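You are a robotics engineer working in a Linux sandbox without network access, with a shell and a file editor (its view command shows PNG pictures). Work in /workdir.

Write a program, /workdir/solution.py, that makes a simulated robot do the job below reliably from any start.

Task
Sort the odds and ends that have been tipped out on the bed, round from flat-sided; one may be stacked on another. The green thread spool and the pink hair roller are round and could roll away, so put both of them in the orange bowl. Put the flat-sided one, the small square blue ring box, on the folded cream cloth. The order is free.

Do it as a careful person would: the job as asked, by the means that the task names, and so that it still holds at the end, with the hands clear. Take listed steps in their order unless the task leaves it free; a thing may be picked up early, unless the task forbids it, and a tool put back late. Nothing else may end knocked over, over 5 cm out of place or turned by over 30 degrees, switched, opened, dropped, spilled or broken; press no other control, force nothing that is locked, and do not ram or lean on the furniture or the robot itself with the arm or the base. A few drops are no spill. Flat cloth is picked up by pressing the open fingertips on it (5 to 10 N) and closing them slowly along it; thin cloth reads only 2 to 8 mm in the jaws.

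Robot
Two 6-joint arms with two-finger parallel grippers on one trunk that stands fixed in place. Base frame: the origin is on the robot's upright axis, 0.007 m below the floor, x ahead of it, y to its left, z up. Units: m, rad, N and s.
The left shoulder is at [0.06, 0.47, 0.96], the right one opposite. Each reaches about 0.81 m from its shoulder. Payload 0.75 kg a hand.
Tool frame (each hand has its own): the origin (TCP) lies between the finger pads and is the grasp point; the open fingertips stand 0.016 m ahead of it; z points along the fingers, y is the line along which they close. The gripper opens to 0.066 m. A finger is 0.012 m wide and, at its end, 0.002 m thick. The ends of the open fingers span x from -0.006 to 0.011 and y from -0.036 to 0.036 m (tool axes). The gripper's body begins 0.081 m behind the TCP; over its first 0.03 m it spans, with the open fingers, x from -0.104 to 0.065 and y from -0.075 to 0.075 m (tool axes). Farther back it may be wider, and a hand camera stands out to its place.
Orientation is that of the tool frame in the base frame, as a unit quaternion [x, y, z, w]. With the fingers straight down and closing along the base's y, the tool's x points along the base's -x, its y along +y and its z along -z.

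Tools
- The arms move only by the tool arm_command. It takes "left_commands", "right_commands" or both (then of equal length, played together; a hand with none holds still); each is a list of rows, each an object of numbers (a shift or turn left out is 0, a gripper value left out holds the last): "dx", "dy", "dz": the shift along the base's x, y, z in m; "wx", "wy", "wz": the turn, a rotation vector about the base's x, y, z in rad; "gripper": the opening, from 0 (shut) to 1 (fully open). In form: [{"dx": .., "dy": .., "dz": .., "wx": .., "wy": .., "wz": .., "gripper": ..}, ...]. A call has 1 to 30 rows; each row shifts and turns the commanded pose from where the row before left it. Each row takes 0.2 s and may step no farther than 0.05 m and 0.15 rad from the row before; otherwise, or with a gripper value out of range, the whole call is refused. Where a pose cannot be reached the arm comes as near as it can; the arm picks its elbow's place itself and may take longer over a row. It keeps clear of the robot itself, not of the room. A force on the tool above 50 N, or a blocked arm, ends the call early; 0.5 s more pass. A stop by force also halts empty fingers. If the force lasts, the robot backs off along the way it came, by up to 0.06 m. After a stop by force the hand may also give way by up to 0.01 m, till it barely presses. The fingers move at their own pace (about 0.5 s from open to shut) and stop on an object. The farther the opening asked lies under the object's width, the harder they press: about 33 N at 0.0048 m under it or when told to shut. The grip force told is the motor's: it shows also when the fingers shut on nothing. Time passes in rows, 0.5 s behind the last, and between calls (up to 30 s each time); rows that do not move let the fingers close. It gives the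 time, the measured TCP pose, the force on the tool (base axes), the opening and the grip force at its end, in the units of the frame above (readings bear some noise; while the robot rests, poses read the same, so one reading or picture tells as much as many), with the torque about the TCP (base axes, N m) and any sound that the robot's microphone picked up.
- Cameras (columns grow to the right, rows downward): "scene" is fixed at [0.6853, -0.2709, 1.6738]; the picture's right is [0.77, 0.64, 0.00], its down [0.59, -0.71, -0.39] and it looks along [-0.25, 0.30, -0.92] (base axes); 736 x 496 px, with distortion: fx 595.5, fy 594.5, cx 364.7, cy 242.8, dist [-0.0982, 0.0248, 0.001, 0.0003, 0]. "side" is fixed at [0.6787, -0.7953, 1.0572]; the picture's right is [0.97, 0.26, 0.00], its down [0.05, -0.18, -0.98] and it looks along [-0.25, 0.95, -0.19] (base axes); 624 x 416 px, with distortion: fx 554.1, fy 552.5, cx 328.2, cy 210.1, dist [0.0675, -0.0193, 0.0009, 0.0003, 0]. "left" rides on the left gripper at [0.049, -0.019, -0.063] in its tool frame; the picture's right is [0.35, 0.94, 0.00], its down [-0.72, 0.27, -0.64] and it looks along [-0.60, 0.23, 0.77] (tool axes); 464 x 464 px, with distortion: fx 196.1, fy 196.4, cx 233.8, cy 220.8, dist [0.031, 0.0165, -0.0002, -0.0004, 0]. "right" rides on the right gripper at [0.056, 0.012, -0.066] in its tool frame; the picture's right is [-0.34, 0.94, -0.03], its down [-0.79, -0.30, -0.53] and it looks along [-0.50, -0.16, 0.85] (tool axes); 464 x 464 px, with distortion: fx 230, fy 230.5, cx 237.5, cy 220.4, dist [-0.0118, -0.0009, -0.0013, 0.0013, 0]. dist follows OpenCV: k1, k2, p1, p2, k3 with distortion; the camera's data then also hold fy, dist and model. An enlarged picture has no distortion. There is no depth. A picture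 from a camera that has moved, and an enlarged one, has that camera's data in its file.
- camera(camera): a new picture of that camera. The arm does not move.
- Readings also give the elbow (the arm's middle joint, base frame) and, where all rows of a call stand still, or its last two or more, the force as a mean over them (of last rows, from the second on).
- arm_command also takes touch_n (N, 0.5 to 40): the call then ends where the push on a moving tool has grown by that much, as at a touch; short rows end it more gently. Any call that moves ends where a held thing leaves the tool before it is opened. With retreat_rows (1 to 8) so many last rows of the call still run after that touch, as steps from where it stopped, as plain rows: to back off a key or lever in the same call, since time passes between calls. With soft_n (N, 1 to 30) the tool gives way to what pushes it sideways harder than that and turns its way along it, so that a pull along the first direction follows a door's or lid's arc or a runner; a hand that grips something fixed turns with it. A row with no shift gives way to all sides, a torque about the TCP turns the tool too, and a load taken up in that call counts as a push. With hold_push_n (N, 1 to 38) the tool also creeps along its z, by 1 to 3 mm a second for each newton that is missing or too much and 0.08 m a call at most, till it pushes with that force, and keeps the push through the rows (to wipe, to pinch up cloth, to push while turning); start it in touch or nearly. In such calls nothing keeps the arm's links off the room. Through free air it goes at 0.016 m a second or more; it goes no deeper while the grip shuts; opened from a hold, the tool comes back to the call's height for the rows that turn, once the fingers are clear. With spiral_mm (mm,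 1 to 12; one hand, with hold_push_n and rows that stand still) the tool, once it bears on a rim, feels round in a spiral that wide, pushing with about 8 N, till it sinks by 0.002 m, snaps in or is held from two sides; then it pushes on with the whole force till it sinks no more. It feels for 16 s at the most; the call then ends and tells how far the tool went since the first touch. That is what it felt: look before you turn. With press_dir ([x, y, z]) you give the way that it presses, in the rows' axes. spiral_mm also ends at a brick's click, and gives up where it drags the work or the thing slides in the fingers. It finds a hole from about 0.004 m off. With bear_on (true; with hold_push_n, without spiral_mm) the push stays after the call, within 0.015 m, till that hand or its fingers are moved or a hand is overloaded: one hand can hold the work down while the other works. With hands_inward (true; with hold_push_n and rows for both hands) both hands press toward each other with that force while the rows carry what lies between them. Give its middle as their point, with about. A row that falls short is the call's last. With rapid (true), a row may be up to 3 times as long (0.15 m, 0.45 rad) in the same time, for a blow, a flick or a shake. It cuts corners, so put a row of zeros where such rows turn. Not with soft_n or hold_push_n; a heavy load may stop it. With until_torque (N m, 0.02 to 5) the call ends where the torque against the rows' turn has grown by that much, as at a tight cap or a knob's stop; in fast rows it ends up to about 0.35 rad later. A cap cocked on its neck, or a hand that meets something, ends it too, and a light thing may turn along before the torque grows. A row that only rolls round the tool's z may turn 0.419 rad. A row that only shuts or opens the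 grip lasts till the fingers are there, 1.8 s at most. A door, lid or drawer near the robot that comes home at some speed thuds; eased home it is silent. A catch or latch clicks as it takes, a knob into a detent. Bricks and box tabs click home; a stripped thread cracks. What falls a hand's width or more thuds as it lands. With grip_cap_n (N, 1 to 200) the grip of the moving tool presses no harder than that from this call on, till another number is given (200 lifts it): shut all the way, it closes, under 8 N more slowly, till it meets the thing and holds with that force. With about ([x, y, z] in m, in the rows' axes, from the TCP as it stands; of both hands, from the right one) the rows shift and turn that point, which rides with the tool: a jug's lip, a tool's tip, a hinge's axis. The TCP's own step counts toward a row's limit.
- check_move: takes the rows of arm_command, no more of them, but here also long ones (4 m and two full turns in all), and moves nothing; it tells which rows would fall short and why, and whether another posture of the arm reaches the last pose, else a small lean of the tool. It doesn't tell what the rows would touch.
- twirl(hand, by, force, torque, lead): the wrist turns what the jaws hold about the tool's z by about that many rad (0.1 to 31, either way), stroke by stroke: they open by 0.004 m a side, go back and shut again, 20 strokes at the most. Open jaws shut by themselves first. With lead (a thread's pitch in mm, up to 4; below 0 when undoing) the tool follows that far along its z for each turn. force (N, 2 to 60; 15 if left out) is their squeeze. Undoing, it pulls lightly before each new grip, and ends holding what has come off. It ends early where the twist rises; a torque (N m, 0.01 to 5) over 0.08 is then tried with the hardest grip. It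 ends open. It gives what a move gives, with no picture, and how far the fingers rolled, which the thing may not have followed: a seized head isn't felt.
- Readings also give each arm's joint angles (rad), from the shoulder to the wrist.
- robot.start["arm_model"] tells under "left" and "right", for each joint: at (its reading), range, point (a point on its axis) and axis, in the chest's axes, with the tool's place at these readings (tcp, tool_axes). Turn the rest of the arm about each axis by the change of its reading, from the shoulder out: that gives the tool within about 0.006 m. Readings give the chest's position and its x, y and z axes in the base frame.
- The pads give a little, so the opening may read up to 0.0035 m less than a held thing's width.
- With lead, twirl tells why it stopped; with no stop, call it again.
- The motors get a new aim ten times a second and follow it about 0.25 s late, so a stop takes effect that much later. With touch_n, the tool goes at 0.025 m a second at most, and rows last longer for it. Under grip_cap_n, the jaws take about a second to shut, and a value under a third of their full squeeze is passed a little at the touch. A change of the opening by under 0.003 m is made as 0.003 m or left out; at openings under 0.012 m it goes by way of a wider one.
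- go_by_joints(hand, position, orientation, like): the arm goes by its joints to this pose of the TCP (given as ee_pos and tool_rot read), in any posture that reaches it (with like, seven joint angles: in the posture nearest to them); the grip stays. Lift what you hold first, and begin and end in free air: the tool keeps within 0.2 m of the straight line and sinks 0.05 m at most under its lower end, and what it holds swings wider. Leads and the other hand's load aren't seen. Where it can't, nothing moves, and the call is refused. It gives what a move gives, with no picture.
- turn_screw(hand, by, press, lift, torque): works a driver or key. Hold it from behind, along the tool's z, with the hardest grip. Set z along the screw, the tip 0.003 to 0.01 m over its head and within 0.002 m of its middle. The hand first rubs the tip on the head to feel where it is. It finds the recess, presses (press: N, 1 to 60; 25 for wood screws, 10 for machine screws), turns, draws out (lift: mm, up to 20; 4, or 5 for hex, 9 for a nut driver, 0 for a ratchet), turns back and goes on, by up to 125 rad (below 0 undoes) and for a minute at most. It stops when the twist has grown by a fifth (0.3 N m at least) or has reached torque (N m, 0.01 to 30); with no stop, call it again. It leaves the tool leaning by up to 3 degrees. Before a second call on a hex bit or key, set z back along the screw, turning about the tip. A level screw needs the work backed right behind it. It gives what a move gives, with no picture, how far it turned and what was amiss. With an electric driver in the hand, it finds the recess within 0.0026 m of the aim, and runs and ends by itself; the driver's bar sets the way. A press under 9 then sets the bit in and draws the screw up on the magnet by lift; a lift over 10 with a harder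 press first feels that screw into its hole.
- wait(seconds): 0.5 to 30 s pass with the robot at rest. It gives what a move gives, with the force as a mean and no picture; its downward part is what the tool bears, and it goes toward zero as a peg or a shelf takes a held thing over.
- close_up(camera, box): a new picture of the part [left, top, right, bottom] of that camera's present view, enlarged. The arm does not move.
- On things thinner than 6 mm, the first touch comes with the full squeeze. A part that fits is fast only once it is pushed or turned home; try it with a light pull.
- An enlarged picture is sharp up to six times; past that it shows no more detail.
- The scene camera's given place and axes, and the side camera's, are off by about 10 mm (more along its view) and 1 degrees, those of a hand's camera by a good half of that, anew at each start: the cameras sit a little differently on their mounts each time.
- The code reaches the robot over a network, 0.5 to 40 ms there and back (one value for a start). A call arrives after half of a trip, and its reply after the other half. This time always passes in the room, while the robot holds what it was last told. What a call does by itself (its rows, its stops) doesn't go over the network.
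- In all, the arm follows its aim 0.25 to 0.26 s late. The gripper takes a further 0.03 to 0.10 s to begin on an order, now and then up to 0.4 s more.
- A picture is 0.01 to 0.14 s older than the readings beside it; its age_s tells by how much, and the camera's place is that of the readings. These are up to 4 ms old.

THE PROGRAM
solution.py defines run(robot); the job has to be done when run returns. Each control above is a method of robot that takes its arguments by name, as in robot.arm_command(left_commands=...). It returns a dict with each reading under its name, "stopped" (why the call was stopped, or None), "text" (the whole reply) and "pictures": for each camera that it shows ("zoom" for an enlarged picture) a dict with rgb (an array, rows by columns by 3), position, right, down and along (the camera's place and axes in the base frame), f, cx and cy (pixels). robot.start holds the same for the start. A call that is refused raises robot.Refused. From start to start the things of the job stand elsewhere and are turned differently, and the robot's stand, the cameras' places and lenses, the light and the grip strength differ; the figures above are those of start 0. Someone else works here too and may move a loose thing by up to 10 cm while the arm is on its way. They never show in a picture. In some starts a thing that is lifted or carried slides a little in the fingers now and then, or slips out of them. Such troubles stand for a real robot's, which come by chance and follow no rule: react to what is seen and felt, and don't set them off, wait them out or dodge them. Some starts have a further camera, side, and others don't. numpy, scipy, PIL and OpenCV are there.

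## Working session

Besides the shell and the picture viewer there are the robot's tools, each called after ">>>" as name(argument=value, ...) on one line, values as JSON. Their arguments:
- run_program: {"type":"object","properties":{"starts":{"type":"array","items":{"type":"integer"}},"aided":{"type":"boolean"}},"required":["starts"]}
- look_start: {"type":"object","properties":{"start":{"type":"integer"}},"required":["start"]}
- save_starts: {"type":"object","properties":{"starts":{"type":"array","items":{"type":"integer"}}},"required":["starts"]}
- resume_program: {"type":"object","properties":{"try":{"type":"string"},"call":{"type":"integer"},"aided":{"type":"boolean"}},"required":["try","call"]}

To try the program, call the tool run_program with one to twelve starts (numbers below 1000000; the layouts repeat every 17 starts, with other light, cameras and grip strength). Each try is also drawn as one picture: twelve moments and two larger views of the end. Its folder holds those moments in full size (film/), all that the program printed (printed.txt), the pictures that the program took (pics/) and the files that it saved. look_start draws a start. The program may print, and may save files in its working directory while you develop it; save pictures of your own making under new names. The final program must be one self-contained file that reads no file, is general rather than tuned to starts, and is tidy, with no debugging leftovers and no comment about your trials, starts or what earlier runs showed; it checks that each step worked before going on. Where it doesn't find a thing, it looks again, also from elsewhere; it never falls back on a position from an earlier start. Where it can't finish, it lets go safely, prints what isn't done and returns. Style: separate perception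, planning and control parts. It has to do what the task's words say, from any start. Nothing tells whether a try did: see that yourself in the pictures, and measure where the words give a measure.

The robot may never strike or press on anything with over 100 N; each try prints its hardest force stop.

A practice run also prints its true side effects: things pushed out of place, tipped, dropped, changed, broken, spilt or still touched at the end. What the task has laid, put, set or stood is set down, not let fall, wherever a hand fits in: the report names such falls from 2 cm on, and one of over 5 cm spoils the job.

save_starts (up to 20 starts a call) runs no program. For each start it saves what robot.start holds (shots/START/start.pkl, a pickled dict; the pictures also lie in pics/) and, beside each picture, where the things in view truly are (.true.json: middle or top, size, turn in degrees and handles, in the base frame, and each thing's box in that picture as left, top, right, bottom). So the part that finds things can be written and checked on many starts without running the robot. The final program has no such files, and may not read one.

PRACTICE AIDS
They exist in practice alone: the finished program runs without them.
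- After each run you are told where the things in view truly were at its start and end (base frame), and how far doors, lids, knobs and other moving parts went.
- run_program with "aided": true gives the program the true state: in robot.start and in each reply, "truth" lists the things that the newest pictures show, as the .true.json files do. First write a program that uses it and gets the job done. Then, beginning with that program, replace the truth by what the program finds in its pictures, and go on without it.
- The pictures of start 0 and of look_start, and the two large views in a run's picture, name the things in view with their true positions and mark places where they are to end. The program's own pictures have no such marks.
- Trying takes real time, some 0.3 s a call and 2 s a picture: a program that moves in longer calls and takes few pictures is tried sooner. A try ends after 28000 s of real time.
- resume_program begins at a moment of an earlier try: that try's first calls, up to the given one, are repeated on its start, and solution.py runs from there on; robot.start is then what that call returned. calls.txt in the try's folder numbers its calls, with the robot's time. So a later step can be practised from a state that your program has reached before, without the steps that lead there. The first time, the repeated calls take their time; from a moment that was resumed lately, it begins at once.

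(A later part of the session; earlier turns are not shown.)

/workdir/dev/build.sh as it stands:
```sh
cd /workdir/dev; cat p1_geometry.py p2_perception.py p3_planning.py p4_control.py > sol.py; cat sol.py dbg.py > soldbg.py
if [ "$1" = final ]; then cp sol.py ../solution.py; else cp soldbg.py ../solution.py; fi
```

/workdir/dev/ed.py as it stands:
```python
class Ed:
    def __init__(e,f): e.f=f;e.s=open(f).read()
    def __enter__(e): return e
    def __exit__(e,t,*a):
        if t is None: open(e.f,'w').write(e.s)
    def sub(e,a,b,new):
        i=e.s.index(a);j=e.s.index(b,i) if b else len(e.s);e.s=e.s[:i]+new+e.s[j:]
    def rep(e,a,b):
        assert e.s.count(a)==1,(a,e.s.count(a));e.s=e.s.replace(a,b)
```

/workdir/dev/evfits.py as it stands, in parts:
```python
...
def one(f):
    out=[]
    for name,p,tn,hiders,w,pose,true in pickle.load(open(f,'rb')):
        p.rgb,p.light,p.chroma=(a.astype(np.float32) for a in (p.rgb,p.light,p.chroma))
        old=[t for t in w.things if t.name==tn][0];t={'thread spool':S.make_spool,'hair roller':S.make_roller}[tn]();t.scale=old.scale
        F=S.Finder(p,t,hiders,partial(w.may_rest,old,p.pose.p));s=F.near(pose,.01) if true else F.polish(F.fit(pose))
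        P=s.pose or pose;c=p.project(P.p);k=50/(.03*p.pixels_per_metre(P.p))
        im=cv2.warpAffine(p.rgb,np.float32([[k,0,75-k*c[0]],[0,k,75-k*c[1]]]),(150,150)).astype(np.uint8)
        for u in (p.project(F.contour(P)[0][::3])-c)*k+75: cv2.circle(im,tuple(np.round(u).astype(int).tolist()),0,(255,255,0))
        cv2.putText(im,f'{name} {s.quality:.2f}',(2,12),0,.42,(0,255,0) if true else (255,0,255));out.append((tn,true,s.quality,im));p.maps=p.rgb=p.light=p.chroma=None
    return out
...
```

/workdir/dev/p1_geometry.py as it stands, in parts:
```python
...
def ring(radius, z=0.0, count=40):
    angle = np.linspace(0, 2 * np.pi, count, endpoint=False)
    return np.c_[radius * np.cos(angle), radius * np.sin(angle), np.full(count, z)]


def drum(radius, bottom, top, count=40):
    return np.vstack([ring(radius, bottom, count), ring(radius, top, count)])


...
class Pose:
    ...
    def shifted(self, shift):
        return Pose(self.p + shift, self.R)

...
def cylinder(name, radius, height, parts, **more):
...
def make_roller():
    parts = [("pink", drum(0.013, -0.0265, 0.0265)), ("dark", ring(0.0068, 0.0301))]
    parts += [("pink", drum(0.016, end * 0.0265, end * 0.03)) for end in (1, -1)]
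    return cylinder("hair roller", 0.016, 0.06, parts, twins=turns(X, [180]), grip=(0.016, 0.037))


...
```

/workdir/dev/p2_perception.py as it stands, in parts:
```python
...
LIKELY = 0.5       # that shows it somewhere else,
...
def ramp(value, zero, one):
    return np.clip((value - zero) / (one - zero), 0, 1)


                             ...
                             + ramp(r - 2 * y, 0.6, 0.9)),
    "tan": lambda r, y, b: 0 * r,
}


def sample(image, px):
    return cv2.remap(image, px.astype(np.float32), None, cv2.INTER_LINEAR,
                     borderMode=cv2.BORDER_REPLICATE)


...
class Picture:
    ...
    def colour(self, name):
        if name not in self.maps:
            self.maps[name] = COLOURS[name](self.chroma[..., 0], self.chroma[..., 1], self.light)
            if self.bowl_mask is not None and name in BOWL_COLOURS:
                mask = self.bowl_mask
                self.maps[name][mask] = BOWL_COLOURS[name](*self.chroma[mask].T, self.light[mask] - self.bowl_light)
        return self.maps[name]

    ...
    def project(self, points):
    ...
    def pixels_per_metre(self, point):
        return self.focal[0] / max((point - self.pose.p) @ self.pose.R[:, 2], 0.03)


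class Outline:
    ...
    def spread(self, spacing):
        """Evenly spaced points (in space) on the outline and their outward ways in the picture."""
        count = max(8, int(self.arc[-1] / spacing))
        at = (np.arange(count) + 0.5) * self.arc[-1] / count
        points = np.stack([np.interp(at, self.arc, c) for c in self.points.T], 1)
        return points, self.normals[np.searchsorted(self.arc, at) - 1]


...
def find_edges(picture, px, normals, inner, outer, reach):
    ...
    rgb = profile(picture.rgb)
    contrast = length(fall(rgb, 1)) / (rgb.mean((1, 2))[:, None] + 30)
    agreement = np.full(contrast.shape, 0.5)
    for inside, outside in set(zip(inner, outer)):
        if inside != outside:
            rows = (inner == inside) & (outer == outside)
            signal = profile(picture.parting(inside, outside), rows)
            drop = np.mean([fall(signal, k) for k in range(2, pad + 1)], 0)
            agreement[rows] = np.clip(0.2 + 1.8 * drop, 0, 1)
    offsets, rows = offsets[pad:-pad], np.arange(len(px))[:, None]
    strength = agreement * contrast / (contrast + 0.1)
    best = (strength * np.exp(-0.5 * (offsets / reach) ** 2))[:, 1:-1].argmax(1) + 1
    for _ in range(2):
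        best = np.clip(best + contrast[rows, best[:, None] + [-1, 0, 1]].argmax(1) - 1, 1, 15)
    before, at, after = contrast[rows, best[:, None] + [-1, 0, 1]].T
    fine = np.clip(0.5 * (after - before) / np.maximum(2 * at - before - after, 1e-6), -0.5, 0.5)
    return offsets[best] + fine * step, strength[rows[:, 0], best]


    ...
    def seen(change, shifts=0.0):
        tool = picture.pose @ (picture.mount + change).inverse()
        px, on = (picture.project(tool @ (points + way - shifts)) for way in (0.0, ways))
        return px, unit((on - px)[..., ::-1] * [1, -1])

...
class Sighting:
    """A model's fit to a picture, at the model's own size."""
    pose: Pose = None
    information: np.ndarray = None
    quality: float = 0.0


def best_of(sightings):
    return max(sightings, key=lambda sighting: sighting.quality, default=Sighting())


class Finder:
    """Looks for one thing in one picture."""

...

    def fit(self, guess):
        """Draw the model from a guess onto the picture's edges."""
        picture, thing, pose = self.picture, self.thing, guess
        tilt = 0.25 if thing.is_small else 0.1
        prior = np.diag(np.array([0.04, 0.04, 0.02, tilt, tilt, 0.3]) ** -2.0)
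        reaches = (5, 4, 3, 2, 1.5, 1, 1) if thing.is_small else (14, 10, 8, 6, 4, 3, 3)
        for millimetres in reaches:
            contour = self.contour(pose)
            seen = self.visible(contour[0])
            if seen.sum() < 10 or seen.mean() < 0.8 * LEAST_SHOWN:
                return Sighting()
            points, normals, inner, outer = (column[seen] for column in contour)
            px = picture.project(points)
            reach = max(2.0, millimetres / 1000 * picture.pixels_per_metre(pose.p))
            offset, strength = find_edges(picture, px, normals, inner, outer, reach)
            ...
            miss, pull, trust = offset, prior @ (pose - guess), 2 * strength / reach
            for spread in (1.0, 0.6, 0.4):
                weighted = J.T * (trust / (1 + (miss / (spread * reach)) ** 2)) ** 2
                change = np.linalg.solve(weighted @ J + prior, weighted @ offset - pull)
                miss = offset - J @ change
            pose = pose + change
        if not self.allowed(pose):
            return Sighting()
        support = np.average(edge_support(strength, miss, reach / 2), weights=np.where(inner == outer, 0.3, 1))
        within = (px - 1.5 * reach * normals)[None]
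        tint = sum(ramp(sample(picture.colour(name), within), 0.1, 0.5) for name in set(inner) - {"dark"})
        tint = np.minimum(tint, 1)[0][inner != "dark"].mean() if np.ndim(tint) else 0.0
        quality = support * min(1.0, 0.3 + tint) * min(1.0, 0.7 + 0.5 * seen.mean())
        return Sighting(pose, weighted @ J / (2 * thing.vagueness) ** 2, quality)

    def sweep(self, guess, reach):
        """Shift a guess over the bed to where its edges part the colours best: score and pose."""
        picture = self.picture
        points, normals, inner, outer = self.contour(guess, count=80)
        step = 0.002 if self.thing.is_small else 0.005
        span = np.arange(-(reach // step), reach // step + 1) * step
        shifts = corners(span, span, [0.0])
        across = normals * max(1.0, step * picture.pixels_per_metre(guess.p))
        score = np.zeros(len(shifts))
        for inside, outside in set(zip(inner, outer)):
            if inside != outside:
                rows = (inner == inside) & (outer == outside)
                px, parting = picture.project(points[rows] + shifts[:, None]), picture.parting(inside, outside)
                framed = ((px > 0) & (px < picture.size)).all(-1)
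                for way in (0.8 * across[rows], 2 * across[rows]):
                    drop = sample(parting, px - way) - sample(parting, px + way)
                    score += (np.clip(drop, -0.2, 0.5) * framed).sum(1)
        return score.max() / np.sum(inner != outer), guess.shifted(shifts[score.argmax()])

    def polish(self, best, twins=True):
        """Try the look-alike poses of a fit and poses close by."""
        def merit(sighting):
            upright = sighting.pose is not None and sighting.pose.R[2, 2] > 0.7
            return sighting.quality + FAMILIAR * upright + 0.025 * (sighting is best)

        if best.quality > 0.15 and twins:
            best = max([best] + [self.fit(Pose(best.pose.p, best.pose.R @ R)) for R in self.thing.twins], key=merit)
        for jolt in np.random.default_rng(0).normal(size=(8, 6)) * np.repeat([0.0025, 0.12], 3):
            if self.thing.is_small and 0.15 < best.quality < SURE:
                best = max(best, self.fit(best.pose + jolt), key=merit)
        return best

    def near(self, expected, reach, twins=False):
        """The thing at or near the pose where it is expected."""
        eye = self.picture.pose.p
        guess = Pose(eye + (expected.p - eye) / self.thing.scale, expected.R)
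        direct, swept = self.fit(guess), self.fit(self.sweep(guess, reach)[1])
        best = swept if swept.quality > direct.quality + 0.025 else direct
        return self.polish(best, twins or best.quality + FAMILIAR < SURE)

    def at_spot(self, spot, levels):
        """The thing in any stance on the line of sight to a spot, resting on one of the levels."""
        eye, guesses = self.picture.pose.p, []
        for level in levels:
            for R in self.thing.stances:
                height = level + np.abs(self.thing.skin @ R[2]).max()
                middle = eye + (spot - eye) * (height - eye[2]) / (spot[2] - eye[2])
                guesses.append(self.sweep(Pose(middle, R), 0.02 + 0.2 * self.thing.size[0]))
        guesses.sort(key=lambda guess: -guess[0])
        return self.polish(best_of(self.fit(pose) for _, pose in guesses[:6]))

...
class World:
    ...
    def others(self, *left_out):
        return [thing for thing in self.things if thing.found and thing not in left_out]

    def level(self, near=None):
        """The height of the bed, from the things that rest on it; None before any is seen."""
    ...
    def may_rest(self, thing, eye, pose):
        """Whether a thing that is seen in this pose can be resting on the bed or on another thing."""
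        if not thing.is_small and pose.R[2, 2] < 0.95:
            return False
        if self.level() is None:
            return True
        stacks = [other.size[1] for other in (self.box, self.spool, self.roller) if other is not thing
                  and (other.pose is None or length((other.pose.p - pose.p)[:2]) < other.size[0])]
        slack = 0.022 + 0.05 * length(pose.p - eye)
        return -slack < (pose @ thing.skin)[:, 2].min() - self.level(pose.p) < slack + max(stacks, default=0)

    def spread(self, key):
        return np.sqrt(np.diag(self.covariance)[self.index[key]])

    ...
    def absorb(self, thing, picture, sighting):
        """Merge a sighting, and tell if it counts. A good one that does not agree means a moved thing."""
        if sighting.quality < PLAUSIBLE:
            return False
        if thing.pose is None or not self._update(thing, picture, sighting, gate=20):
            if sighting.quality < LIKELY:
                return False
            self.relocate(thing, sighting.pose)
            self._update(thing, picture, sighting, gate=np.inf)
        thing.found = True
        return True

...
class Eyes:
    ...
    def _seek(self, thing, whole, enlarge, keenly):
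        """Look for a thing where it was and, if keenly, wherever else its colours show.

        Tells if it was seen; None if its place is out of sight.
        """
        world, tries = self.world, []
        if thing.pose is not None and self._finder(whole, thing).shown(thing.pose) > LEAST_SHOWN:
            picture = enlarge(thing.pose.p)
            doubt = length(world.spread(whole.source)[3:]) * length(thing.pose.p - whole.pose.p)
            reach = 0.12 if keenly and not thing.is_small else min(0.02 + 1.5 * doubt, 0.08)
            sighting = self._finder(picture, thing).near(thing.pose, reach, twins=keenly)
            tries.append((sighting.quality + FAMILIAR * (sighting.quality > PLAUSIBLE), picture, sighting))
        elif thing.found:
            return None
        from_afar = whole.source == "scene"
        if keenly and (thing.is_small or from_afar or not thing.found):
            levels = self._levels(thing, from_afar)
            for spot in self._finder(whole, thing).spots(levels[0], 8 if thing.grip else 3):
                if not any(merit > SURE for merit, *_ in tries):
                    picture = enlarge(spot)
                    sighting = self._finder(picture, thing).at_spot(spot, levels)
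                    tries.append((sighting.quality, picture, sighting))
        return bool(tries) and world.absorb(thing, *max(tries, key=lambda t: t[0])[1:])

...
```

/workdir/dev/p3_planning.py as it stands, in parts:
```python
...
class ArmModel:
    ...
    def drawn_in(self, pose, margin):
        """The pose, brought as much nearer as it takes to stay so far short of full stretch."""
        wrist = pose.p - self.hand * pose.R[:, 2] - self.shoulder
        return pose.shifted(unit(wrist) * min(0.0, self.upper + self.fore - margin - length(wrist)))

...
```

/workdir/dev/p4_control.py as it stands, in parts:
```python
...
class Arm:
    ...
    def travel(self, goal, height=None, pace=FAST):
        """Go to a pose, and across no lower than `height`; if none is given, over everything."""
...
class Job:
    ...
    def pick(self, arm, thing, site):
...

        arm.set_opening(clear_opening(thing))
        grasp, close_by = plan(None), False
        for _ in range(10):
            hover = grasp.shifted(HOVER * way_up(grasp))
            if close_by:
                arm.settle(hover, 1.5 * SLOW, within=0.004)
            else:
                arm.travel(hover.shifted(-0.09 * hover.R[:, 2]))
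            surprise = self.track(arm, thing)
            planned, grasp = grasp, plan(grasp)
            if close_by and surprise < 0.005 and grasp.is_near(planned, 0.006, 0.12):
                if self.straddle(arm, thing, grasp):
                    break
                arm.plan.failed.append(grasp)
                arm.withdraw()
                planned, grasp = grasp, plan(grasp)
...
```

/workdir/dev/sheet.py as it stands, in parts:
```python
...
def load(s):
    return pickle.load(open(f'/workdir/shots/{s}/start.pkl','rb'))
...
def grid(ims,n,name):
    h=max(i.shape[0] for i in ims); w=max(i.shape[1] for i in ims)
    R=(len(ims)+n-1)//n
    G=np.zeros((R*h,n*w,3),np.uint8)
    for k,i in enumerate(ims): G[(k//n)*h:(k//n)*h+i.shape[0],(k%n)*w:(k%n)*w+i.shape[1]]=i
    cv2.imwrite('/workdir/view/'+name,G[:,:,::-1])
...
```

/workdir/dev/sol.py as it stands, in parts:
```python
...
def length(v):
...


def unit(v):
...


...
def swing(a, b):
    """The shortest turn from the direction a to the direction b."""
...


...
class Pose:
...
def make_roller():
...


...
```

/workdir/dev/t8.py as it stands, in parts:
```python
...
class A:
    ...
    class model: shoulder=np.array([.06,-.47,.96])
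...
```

View /workdir/view/a.png

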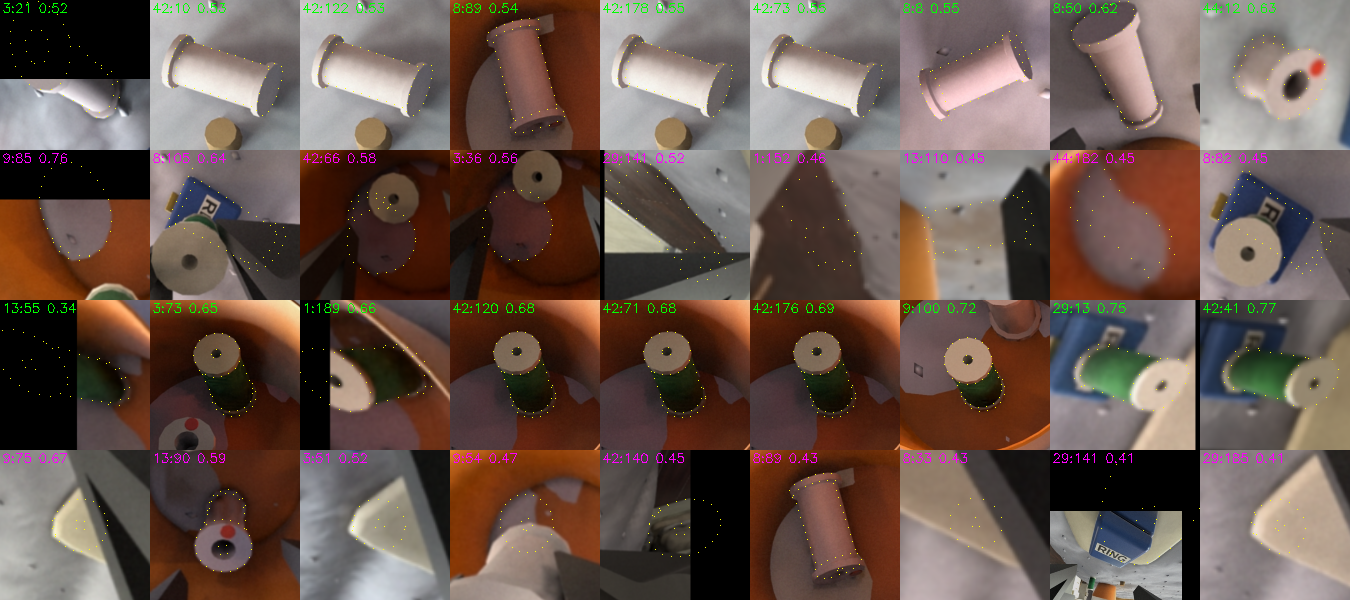

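```bash
cd /workdir/dev; python - <<'E'
from ed import Ed
with Ed('p2_perception.py') as e:
    e.rep('''            agreement[rows] = np.clip(0.2 + 1.8 * drop, 0, 1)''','''            agreement[rows] = np.clip(FAINTNESS.get(inside, 0.2) + 1.8 * drop, 0, 1)''')
    e.rep('''    "tan": lambda r, y, b: 0 * r,
}
''','''    "tan": lambda r, y, b: 0 * r,
}
FAINTNESS = {"pink": 0.4}  # how much an edge counts even though the colour does not change across it
''')
    e.sub('''        within = (px - 1.5 * reach * normals)[None]''','    def sweep','''        quality = support * self.tint(px - 1.5 * reach * normals, inner) * min(1.0, 0.7 + 0.5 * seen.mean())
        return Sighting(pose, weighted @ J / (2 * thing.vagueness) ** 2, quality, seen.mean())

    def tint(self, px, colours):
        """How well pixels have any of the thing's colours, and those on its main part that part's."""
        shades = {name: ramp(sample(self.picture.colour(name), px[None])[0], 0.1, 0.5)
                  for name in set(colours) - {"dark"}}
        if not shades:
            return 0.0
        share = np.minimum(sum(shades.values()), 1)[colours != "dark"].mean()
        main = self.thing.parts[0][0]
        if np.mean(colours == main) > 0.15:
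            share = min(share, 2 * shades[main][colours == main].mean())
        return min(1.0, 0.3 + share)

''')
    e.rep('''    quality: float = 0.0

''','''    quality: float = 0.0
    shown: float = 0.0

    @property
    def proof(self):
        """The quality where the thing is not expected: there a half hidden outline counts for less."""
        return self.quality * min(1.0, 0.4 + 0.7 * self.shown)

''')
    e.rep('key=lambda sighting: sighting.quality, default','key=lambda sighting: sighting.proof, default')
    e.rep('tries.append((sighting.quality, picture, sighting))','tries.append((sighting.proof, picture, sighting))')
    e.rep('if sighting.quality < LIKELY:\n                return False','if sighting.proof < LIKELY:\n                return False')
with Ed('evfits.py') as e:
    e.rep("P=s.pose or pose;","s.quality=s.quality if true else s.proof;P=s.pose or pose;")
E
sh build.sh; export OMP_NUM_THREADS=1; python evfits.py
```

```text
hair roller True 63 0.54 0.56 0.57 0.57 0.58 0.58 0.63 0.64 0.68 0.69 0.70 0.71 0.72 0.73 med 0.81
hair roller False 89 0.63 0.63 0.52 0.50 0.48 0.47 0.46 0.45 0.44 0.44 0.44 0.43 0.43 0.43 med 0.30
thread spool True 56 0.34 0.65 0.66 0.68 0.68 0.69 0.72 0.75 0.77 0.77 0.78 0.78 0.78 0.78 med 0.87
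thread spool False 80 0.52 0.50 0.41 0.37 0.37 0.36 0.35 0.35 0.34 0.32 0.32 0.31 0.31 0.30 med 0.09
```

View /workdir/view/a.png

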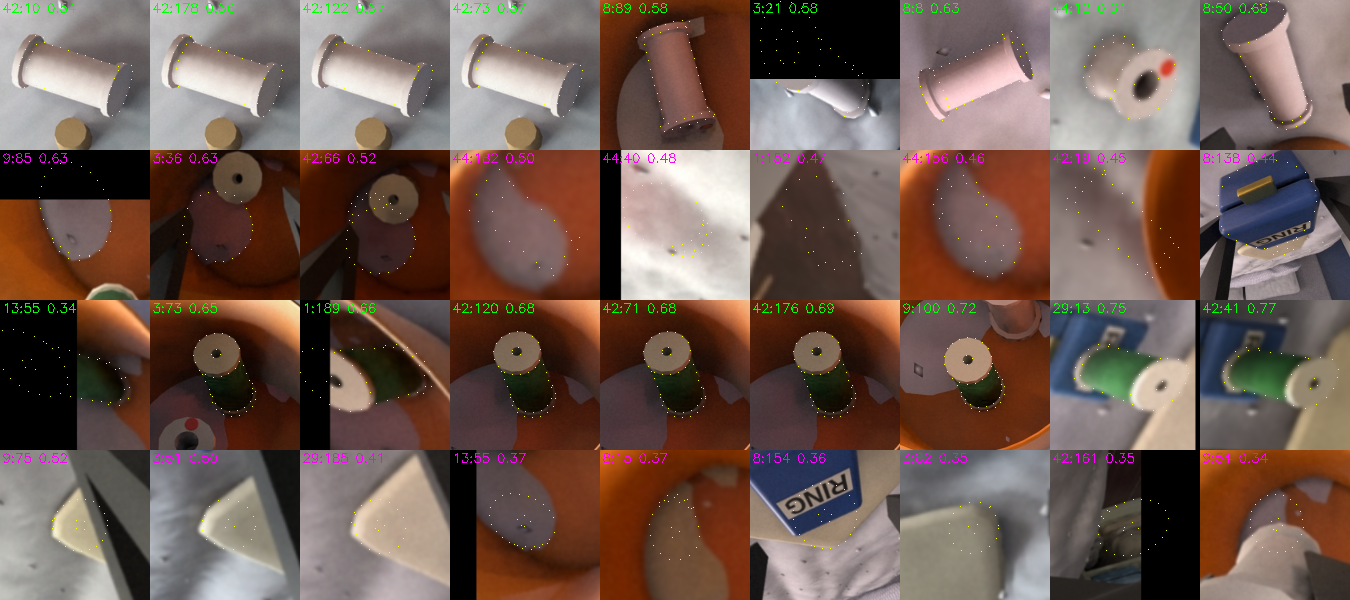

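```bash
cd /workdir/dev; cat > t10.py <<'E'
from evfits import *
es=S.edge_support;ti=S.Finder.tint;fe=S.find_edges;K={}
def a(st,m,t): K['s']=(st,m,t);return es(st,m,t)
def b(s,px,c): K['t']=ti(s,px,c);return K['t']
def c(p,px,n,i,o,r): K['e']=(px,n,i,o);return fe(p,px,n,i,o,r)
S.edge_support=a;S.Finder.tint=b;S.find_edges=c
for run,nm,tr in (('42','42:10',True),('8','8:89',True),('8','8:8',True),('8','8:50',True),('3','3:36',False),('44','44:40',False),('44','44:132',False),('1','1:152',False),('42','42:19',False)):
  for name,p,tn,hiders,w,pose,true in pickle.load(open(f'/tmp/cases_006_start{run}.pkl','rb')):
    if name==nm and tn=='hair roller' and true==tr:
        p.rgb,p.light,p.chroma=(a.astype(np.float32) for a in (p.rgb,p.light,p.chroma))
        s=S.Finder(p,w.roller,hiders,lambda p:True).fit(pose);st,m,t=K['s'];px,n,i,o=K['e'];k=i!=o
        print(name,true,'q%.2f tint %.2f'%(s.quality,K['t']),'outer: strength',np.percentile(st[k],[10,30,50,70])*100,'miss',np.percentile(abs(m[k])/t,[30,50,70,90])*100,'sup %.2f'%es(st,m,t)[k].mean(),'inner %.2f'%es(st,m,t)[~k].mean(),(~k).mean().round(2),s.pose.R[2,2].round(2))
E
python t10.py 2>/dev/null
```

```text
42:10 True q0.54 tint 1.00 outer: strength [ 7.8 17.4 47.5 67.9] miss [ 11.5  33.3 201.  235.8] sup 0.53 inner 0.60 0.23 0.02
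8:89 True q0.61 tint 1.00 outer: strength [22.6 38.  73.  83.7] miss [  9.6  48.4 106.1 230.6] sup 0.63 inner 0.34 0.23 0.15
8:8 True q0.63 tint 1.00 outer: strength [12.5 27.1 37.6 55.3] miss [ 12.5  26.1  53.2 120.4] sup 0.67 inner 0.21 0.25 -0.28
8:50 True q0.68 tint 1.00 outer: strength [21.7 46.2 65.5 72.9] miss [ 16.8  43.4  87.  191.6] sup 0.69 inner 0.61 0.25 -0.16
3:36 False q0.63 tint 1.00 outer: strength [ 9.9 39.1 66.9 69.9] miss [ 25.9  56.5  86.2 179.8] sup 0.63 inner nan 0.0 -0.96
44:40 False q0.48 tint 1.00 outer: strength [10.2 25.9 34.5 40.4] miss [ 31.9  65.8 126.8 234.7] sup 0.53 inner 0.16 0.33 -0.53
1:152 False q0.48 tint 1.00 outer: strength [14.9 23.6 72.6 77.7] miss [ 22.5  48.4 100.3 245. ] sup 0.53 inner 0.16 0.36 0.04
42:19 False q0.51 tint 1.00 outer: strength [13.4 27.3 40.7 47.2] miss [ 25.1  76.7 148.6 201.6] sup 0.53 inner 0.14 0.17 0.03
```

```bash
cd /workdir/dev; cat > t11.py <<'E'
from evfits import *
es=S.edge_support;fe=S.find_edges;K={}
def a(st,m,t): K['s']=(st,m,t);return es(st,m,t)
def c(p,px,n,i,o,r): K['e']=(px,n,i,o);return fe(p,px,n,i,o,r)
S.edge_support=a;S.find_edges=c;ims=[]
for run,nm,tr in (('42','42:10',True),('8','8:8',True),('8','8:50',True)):
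  for name,p,tn,hiders,w,pose,true in pickle.load(open(f'/tmp/cases_006_start{run}.pkl','rb')):
    if name==nm and tn=='hair roller' and true==tr:
        p.rgb,p.light,p.chroma=(a.astype(np.float32) for a in (p.rgb,p.light,p.chroma))
        F=S.Finder(p,S.make_roller(),hiders,lambda p:True);s=F.fit(F.near(pose,.01).pose);st,m,t=K['s'];px,n,i,o=K['e']
        c0=p.project(s.pose.p);k=170/(.03*p.pixels_per_metre(s.pose.p));print(s.quality)
        im=cv2.warpAffine(p.rgb,np.float32([[k,0,250-k*c0[0]],[0,k,250-k*c0[1]]]),(500,500),flags=cv2.INTER_CUBIC).clip(0,255).astype(np.uint8)
        for u,g in zip((px-c0)*k+250,es(st,m,t)): cv2.circle(im,tuple(np.round(u).astype(int).tolist()),1,(int(255*(1-g)),int(200*g),0),-1)
        ims.append(im)
grid(ims,3,'a.png')
E
python t11.py 2>/dev/null
```

```text
0.5421730722882799
0.6403011724944654
0.6815127847017567
```

View /workdir/view/a.png

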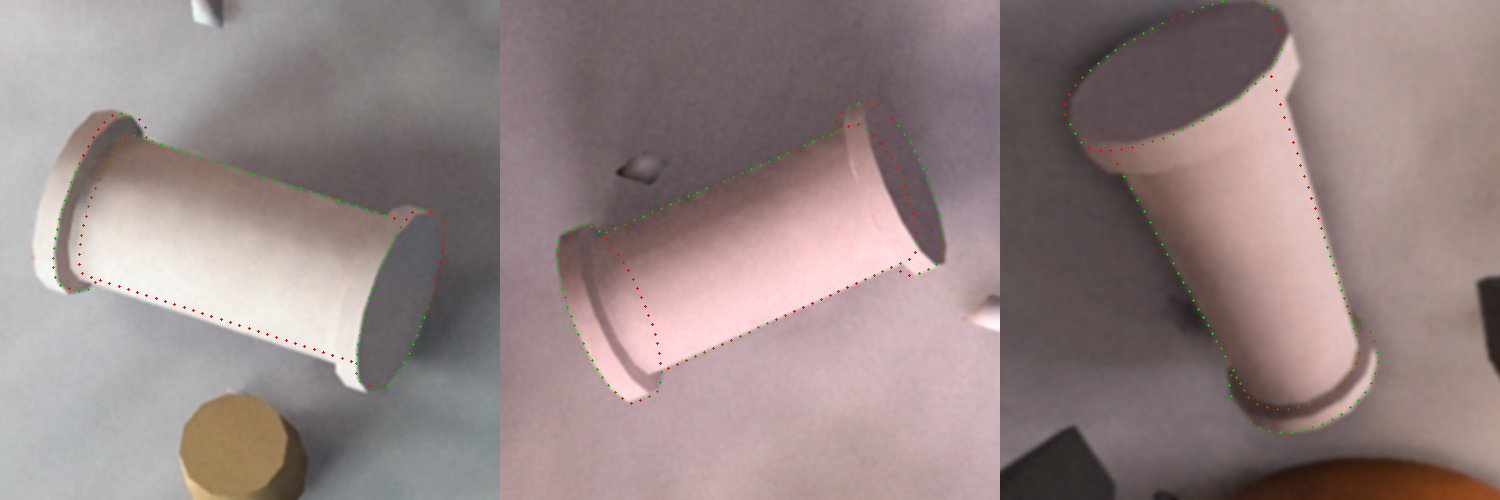

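```bash
cd /workdir/dev; export OMP_NUM_THREADS=1; python - <<'E'
from ed import Ed
with Ed('p1_geometry.py') as e:
    e.sub('''    parts = [("pink", drum(0.013''','''    return cylinder("hair roller"''','''    neck = 0.0265
    parts = [("pink", drum(0.013, -neck, neck)), ("dark", ring(0.0068, 0.0301))]
    for end in (1, -1):
        faces = [ring(0.016, end * z) for z in (neck, 0.03)]
        parts += [("pink", points) for points in (np.vstack(faces), *faces)]
''')
E
sh build.sh; python evfits.py | head -2; sed -i 's/neck = 0.0265/neck = 0.026/' p1_geometry.py; sh build.sh; python evfits.py | head -2; sed -i 's/drum(0.013, -neck/drum(0.0134, -neck/' p1_geometry.py; sh build.sh; python evfits.py | head -2; python t11.py
```

```text
hair roller True 63 0.51 0.53 0.53 0.53 0.56 0.56 0.57 0.65 0.68 0.70 0.70 0.71 0.71 0.72 med 0.79
hair roller False 89 0.67 0.61 0.48 0.46 0.46 0.45 0.45 0.45 0.44 0.44 0.44 0.43 0.42 0.42 med 0.28
hair roller True 63 0.50 0.53 0.54 0.55 0.56 0.56 0.56 0.64 0.66 0.66 0.68 0.71 0.71 0.71 med 0.79
hair roller False 89 0.63 0.61 0.50 0.49 0.46 0.45 0.45 0.44 0.44 0.44 0.44 0.43 0.43 0.42 med 0.29
hair roller True 63 0.53 0.54 0.56 0.60 0.61 0.62 0.64 0.64 0.65 0.67 0.68 0.70 0.70 0.71 med 0.77
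hair roller False 89 0.67 0.61 0.50 0.48 0.47 0.46 0.46 0.45 0.45 0.44 0.44 0.44 0.43 0.43 med 0.28
0.5445134931048017
0.5308264804774705
0.7724771516456361
```

View /workdir/view/a.png

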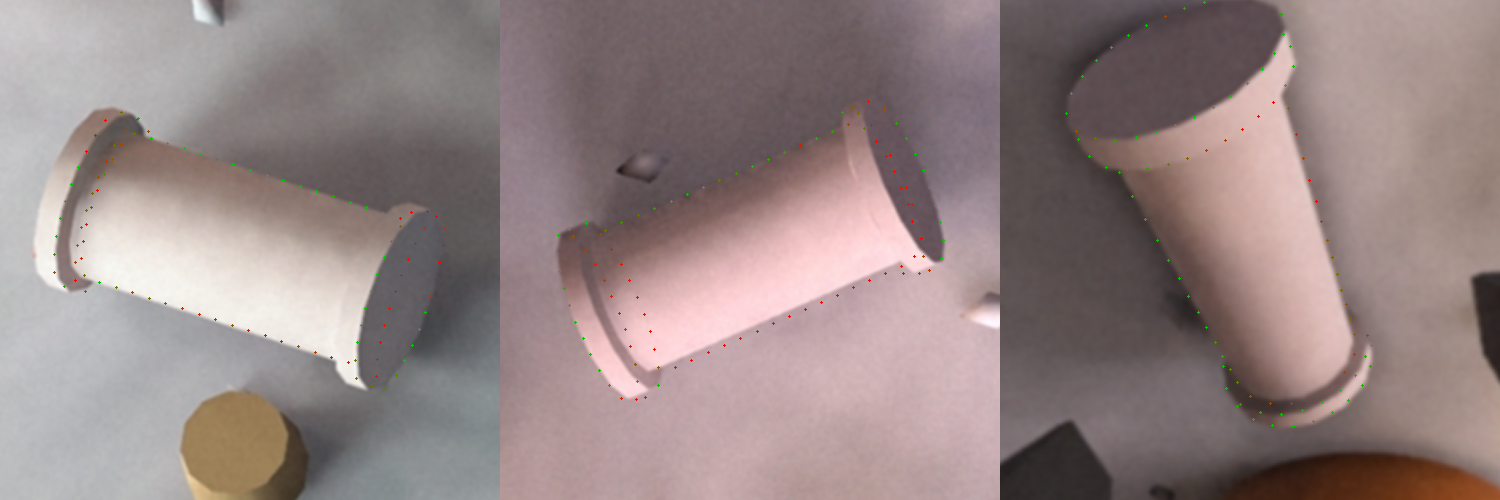

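```bash
cd /workdir/dev; export OMP_NUM_THREADS=1; sed -i 's/drum(0.0134, -neck/drum(0.0129, -neck/; s/neck = 0.026$/neck = 0.0262/' p1_geometry.py; python - <<'E'
from ed import Ed
with Ed('p2_perception.py') as e:
    e.rep('    def fit(self, guess):','    def fit(self, guess, nearness=0):')
    e.rep('for millimetres in reaches:','for millimetres in reaches[nearness:]:')
E
sh build.sh; cat > t12.py <<'E'
from evfits import *
es=S.edge_support;fe=S.find_edges;K={}
def a(st,m,t): K['s']=(st,m,t);return es(st,m,t)
def c(p,px,n,i,o,r): K['e']=(px,n,i,o);return fe(p,px,n,i,o,r)
S.edge_support=a;S.find_edges=c;ims=[]
for run,nm,tr in (('42','42:10',True),('8','8:8',True),('8','8:89',True)):
  for name,p,tn,hiders,w,pose,true in pickle.load(open(f'/tmp/cases_006_start{run}.pkl','rb')):
    if name==nm and tn=='hair roller' and true==tr:
        p.rgb,p.light,p.chroma=(a.astype(np.float32) for a in (p.rgb,p.light,p.chroma))
        F=S.Finder(p,S.make_roller(),hiders,lambda p:True);s0=F.at_spot(pose.p,[w.level(pose.p)]);rng=np.random.default_rng(0);allf=[]
        for nn in (0,2,3):
            fs=[F.fit((s0.pose+rng.normal(size=6)*np.repeat([.0015,.2],3)).shifted((pose.p-p.pose.p)*rng.normal()*.04),nn) for _ in range(60)];allf+=fs
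            print(name,'%.2f'%s0.quality,nn,np.sort([f.quality for f in fs])[::-1][[0,2,5,10,20]]*100)
        s=F.fit(S.best_of(allf).pose,4);st,m,t=K['s'];px,n,i,o=K['e'];print((s.pose-s0.pose)*1000)
        c0=p.project(s.pose.p);k=140/(.03*p.pixels_per_metre(s.pose.p))
        im=cv2.warpAffine(p.rgb,np.float32([[k,0,200-k*c0[0]],[0,k,200-k*c0[1]]]),(400,400),flags=cv2.INTER_CUBIC).clip(0,255).astype(np.uint8)
        for u,g in zip((px-c0)*k+200,es(st,m,t)): cv2.circle(im,tuple(np.round(u).astype(int).tolist()),1,(int(255*(1-g)),int(200*g),0),-1)
        ims.append(im)
grid(ims,3,'a.png')
E
python t12.py 2>/dev/null
```

```text
42:10 0.48 0 [53.4 51.6 49.3 47.9 45.6]
42:10 0.48 2 [53.5 51.1 49.8 48.  44.7]
42:10 0.48 3 [65.8 51.8 50.7 46.6 43.1]
[  0.7  -0.2   2.5 403.2 230.1 -94.8]
8:8 0.57 0 [60.6 59.9 59.3 57.3 52.6]
8:8 0.57 2 [61.4 59.8 56.8 53.1 43.2]
8:8 0.57 3 [61.3 60.5 58.7 48.  42.1]
[ -1.4  -0.1  -7.7 -70.  112.9 -21.3]
8:89 0.60 0 [68.6 65.  60.8 58.8 57. ]
8:89 0.60 2 [63.7 60.1 57.7 56.7 54.9]
8:89 0.60 3 [66.1 60.2 56.9 55.3 53.9]
[   4.5    1.     6.2   15.  -300.4   42.8]
```

View /workdir/view/a.png

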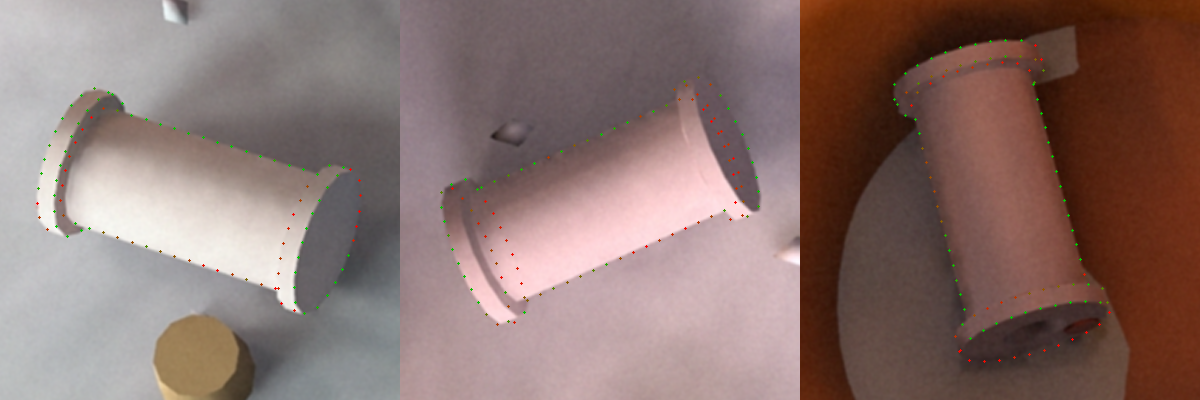

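```bash
cd /workdir/dev; export OMP_NUM_THREADS=1; python - <<'E'
from ed import Ed
with Ed('p2_perception.py') as e:
    e.rep('''    strength = agreement * contrast / (contrast + 0.1)
''','''    peak = np.maximum(contrast - np.percentile(contrast, 35, axis=1, keepdims=True), 0)
    strength = agreement * peak / (peak + 0.08)
''')
    e.rep('''            best = max([best] + [self.fit(Pose(best.pose.p, best.pose.R @ R)) for R in self.thing.twins], key=merit)
''','''            if self.thing.is_round and self.thing.is_small:
                axis, sight = best.pose.R[:, 2], unit(best.pose.p - self.picture.pose.p)
                mirrored = swing(axis, axis - 2 * (axis @ sight) * sight) @ best.pose.R
                best = max(best, self.fit(Pose(best.pose.p, mirrored), nearness=3), key=merit)
            best = max([best] + [self.fit(Pose(best.pose.p, best.pose.R @ R), nearness=1) for R in self.thing.twins],
                       key=merit)
''')
    e.rep('''        for jolt in np.random.default_rng(0).normal(size=(8, 6)) * np.repeat([0.0025, 0.12], 3):''','''        for k, jolt in enumerate(np.random.default_rng(0).normal(size=(8, 6)) * np.repeat([0.0025, 0.12], 3)):''')
    e.rep('self.fit(best.pose + jolt), key','self.fit(best.pose + jolt, nearness=k % 3), key')
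    e.rep('best_of(self.fit(pose) for _, pose in guesses[:6]))','best_of(self.fit(pose, nearness) for _, pose in guesses[:5] for nearness in (0, 3)))')
    e.rep('''        return Sighting(pose, weighted @ J / (2 * thing.vagueness) ** 2, quality, seen.mean())
''','''        plain = np.isin(inner, [thing.parts[0][0], "dark"]).mean() < 0.1 or (
            thing.is_round and pose.R[:, 2] @ unit(pose.p - picture.pose.p) > 0.85 and "dark" not in inner)
        proof = quality * min(1.0, 0.4 + 0.7 * seen.mean()) * (0.75 if plain else 1.0)
        return Sighting(pose, weighted @ J / (2 * thing.vagueness) ** 2, quality, proof)
''')
    e.sub('    shown: float = 0.0','def best_of','''    proof: float = 0.0  # the quality where the thing is not expected: less for a plain or half hidden outline


''')
with Ed('evfits.py') as e:
    e.rep("s=F.near(pose,.01) if true else","s=(F.at_spot(pose.p,[w.level(pose.p)]) if p.source=='scene' else F.near(pose,.01,True)) if true else")
E
sh build.sh; python evfits.py; sed -i 's/edge_support(strength, miss, reach \/ 2)/edge_support(strength, miss, 0.7 * reach)/' p2_perception.py; sh build.sh; python evfits.py
```

```text
hair roller True 63 0.49 0.49 0.57 0.60 0.61 0.63 0.63 0.66 0.67 0.67 0.67 0.68 0.68 0.68 med 0.79
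hair roller False 89 0.50 0.45 0.41 0.40 0.39 0.39 0.38 0.37 0.37 0.37 0.36 0.36 0.36 0.35 med 0.27
thread spool True 56 0.31 0.65 0.66 0.68 0.70 0.73 0.74 0.76 0.77 0.77 0.77 0.77 0.78 0.79 med 0.88
thread spool False 80 0.51 0.40 0.38 0.37 0.35 0.33 0.33 0.32 0.32 0.31 0.30 0.30 0.29 0.29 med 0.08
hair roller True 63 0.54 0.54 0.60 0.63 0.67 0.68 0.69 0.70 0.70 0.70 0.71 0.71 0.73 0.73 med 0.81
hair roller False 89 0.54 0.49 0.48 0.46 0.45 0.44 0.44 0.44 0.43 0.43 0.43 0.41 0.41 0.40 med 0.31
thread spool True 56 0.34 0.69 0.70 0.73 0.74 0.77 0.79 0.79 0.80 0.80 0.81 0.81 0.81 0.81 med 0.91
thread spool False 80 0.56 0.45 0.42 0.42 0.40 0.39 0.37 0.37 0.36 0.35 0.34 0.33 0.33 0.33 med 0.09
```

View /workdir/view/a.png

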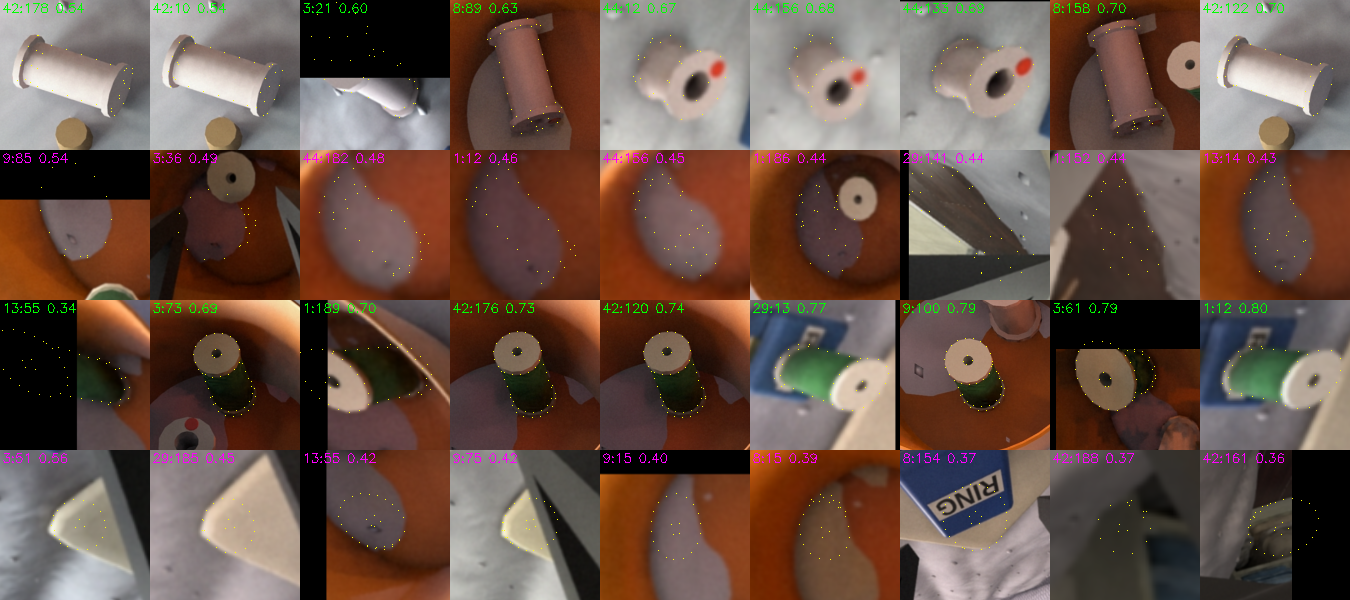

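```bash
cd /workdir/dev; export OMP_NUM_THREADS=1; python - <<'E'
from ed import Ed
with Ed('p2_perception.py') as e:
    e.rep('miss, 0.7 * reach)','miss, 0.55 * reach)')
    e.sub('        plain = np.isin','        proof = quality','''        end_on = thing.is_round and abs(pose.R[:, 2] @ unit(pose.p - picture.pose.p)) > 0.85
        plain = end_on and len(thing.parts) > 1 and "dark" not in inner
''')
with Ed('p4_control.py') as e:
    e.rep('arm.travel(hover.shifted(-0.09 * hover.R[:, 2]))','arm.travel(arm.model.drawn_in(hover.shifted(-0.08 * hover.R[:, 2]), 0.015))')
E
sh build.sh; python evfits.py; (python rp.py 006_start3 > /tmp/r3.txt & python rp.py 006_start42 0 140 > /tmp/r42.txt; wait); cat /tmp/r3.txt /tmp/r42.txt | grep -E "MISS|BAD|cal " | cut -c1-140; for t in bowl "ng box" cloth cork; do echo $t $(cat /tmp/r3.txt /tmp/r42.txt | grep "see.*$t" | grep -o "q0\.[0-9]*" | sort | awk '{a[NR]=$0}END{print a[1],a[2],a[int(NR/10)+1],a[int(NR/2)]}'); done
```

```text
hair roller True 63 0.50 0.50 0.58 0.62 0.63 0.64 0.65 0.68 0.68 0.68 0.69 0.69 0.69 0.69 med 0.79
hair roller False 89 0.51 0.46 0.42 0.42 0.41 0.41 0.40 0.39 0.38 0.38 0.38 0.38 0.37 0.36 med 0.28
thread spool True 56 0.32 0.66 0.68 0.70 0.71 0.74 0.75 0.77 0.77 0.78 0.78 0.79 0.79 0.80 med 0.90
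thread spool False 80 0.53 0.52 0.41 0.39 0.36 0.36 0.34 0.34 0.33 0.33 0.31 0.31 0.31 0.30 med 0.08
[  1   0.0]   cal right False [(0.96, array([ 48.5,  17.2, -75.5]))]
[  2   0.0]   cal left False [(0.89, array([ 54.2,  -9.8, -62.7]))]
[ 10   0.0]   cal right True [(0.96, array([ 48.5,  17.2, -75.5])), (0.96, array([ 48.5,  17.3, -75.5]))]
[ 12   0.0]    see right  spool q0.82 p 374,-143,763 z 10,10,99 s0.99 err -23,-8,-18  BAD
[ 12   0.0]    see right ng box q0.87 p 387,-143,707 z -6,4,100 s1.02 err -10,-9,-26  BAD
[ 12   0.0]    see right roller q0.80 p 352,-220,723 z -6,-7,100 s1.02 err -9,-7,-15  BAD
[ 12   0.0]    MISS cork [0.0]
[ 24   0.0]    MISS hair roller [0.6]
[  1   0.0]   cal right False [(0.98, array([ 49.4,  16.5, -71.2]))]
[  2   0.0]   cal left False [(0.96, array([ 53.1, -15.1, -70.7]))]
[ 17   0.0]   cal right True [(0.98, array([ 49.4,  16.5, -71.2])), (0.9, array([ 49.4,  16.6, -71. ]))]
bowl q0.74 q0.77 q0.78 q0.92
ng box q0.79 q0.80 q0.82 q0.89
cloth q0.51 q0.58 q0.65 q0.73
cork q0.84 q0.84 q0.86 q0.92
```

```bash
cd /workdir/dev; python - <<'E'
from ed import Ed
with Ed('p2_perception.py') as e:
    e.rep('''        slack = 0.022 + 0.05 * length(pose.p - eye)
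''','''        doubt = max((self.spread(other)[2] for other in self.others()), default=0.03)
        slack = 0.018 + 0.05 * length(pose.p - eye) + doubt
''')
E
sh build.sh; python rp.py 006_start3 0 14 | grep -E "see right|MISS" | cut -c1-100
```

```text
[ 12   0.0]    see right bowl   q0.77 p 408,-373,737 z -7,-7,100 s1.00 err -5,-4,1  
[ 12   0.0]    see right  spool q0.82 p 374,-143,763 z 10,10,99 s0.99 err -23,-8,-18  BAD
[ 12   0.0]    see right ng box q0.87 p 387,-143,707 z -6,4,100 s1.02 err -10,-9,-26  BAD
[ 12   0.0]    see right roller q0.80 p 352,-220,723 z -6,-7,100 s1.02 err -9,-7,-15  BAD
[ 12   0.0]    MISS cork [0.0]
[ 14   0.0]    see right bowl   q0.96 p 408,-370,734 z -7,-7,99 s1.00 err -5,-1,-2  
[ 14   0.0]    see right roller q0.50 p 353,-213,728 z -6,-9,99 s1.01 err -8,0,-10  
```

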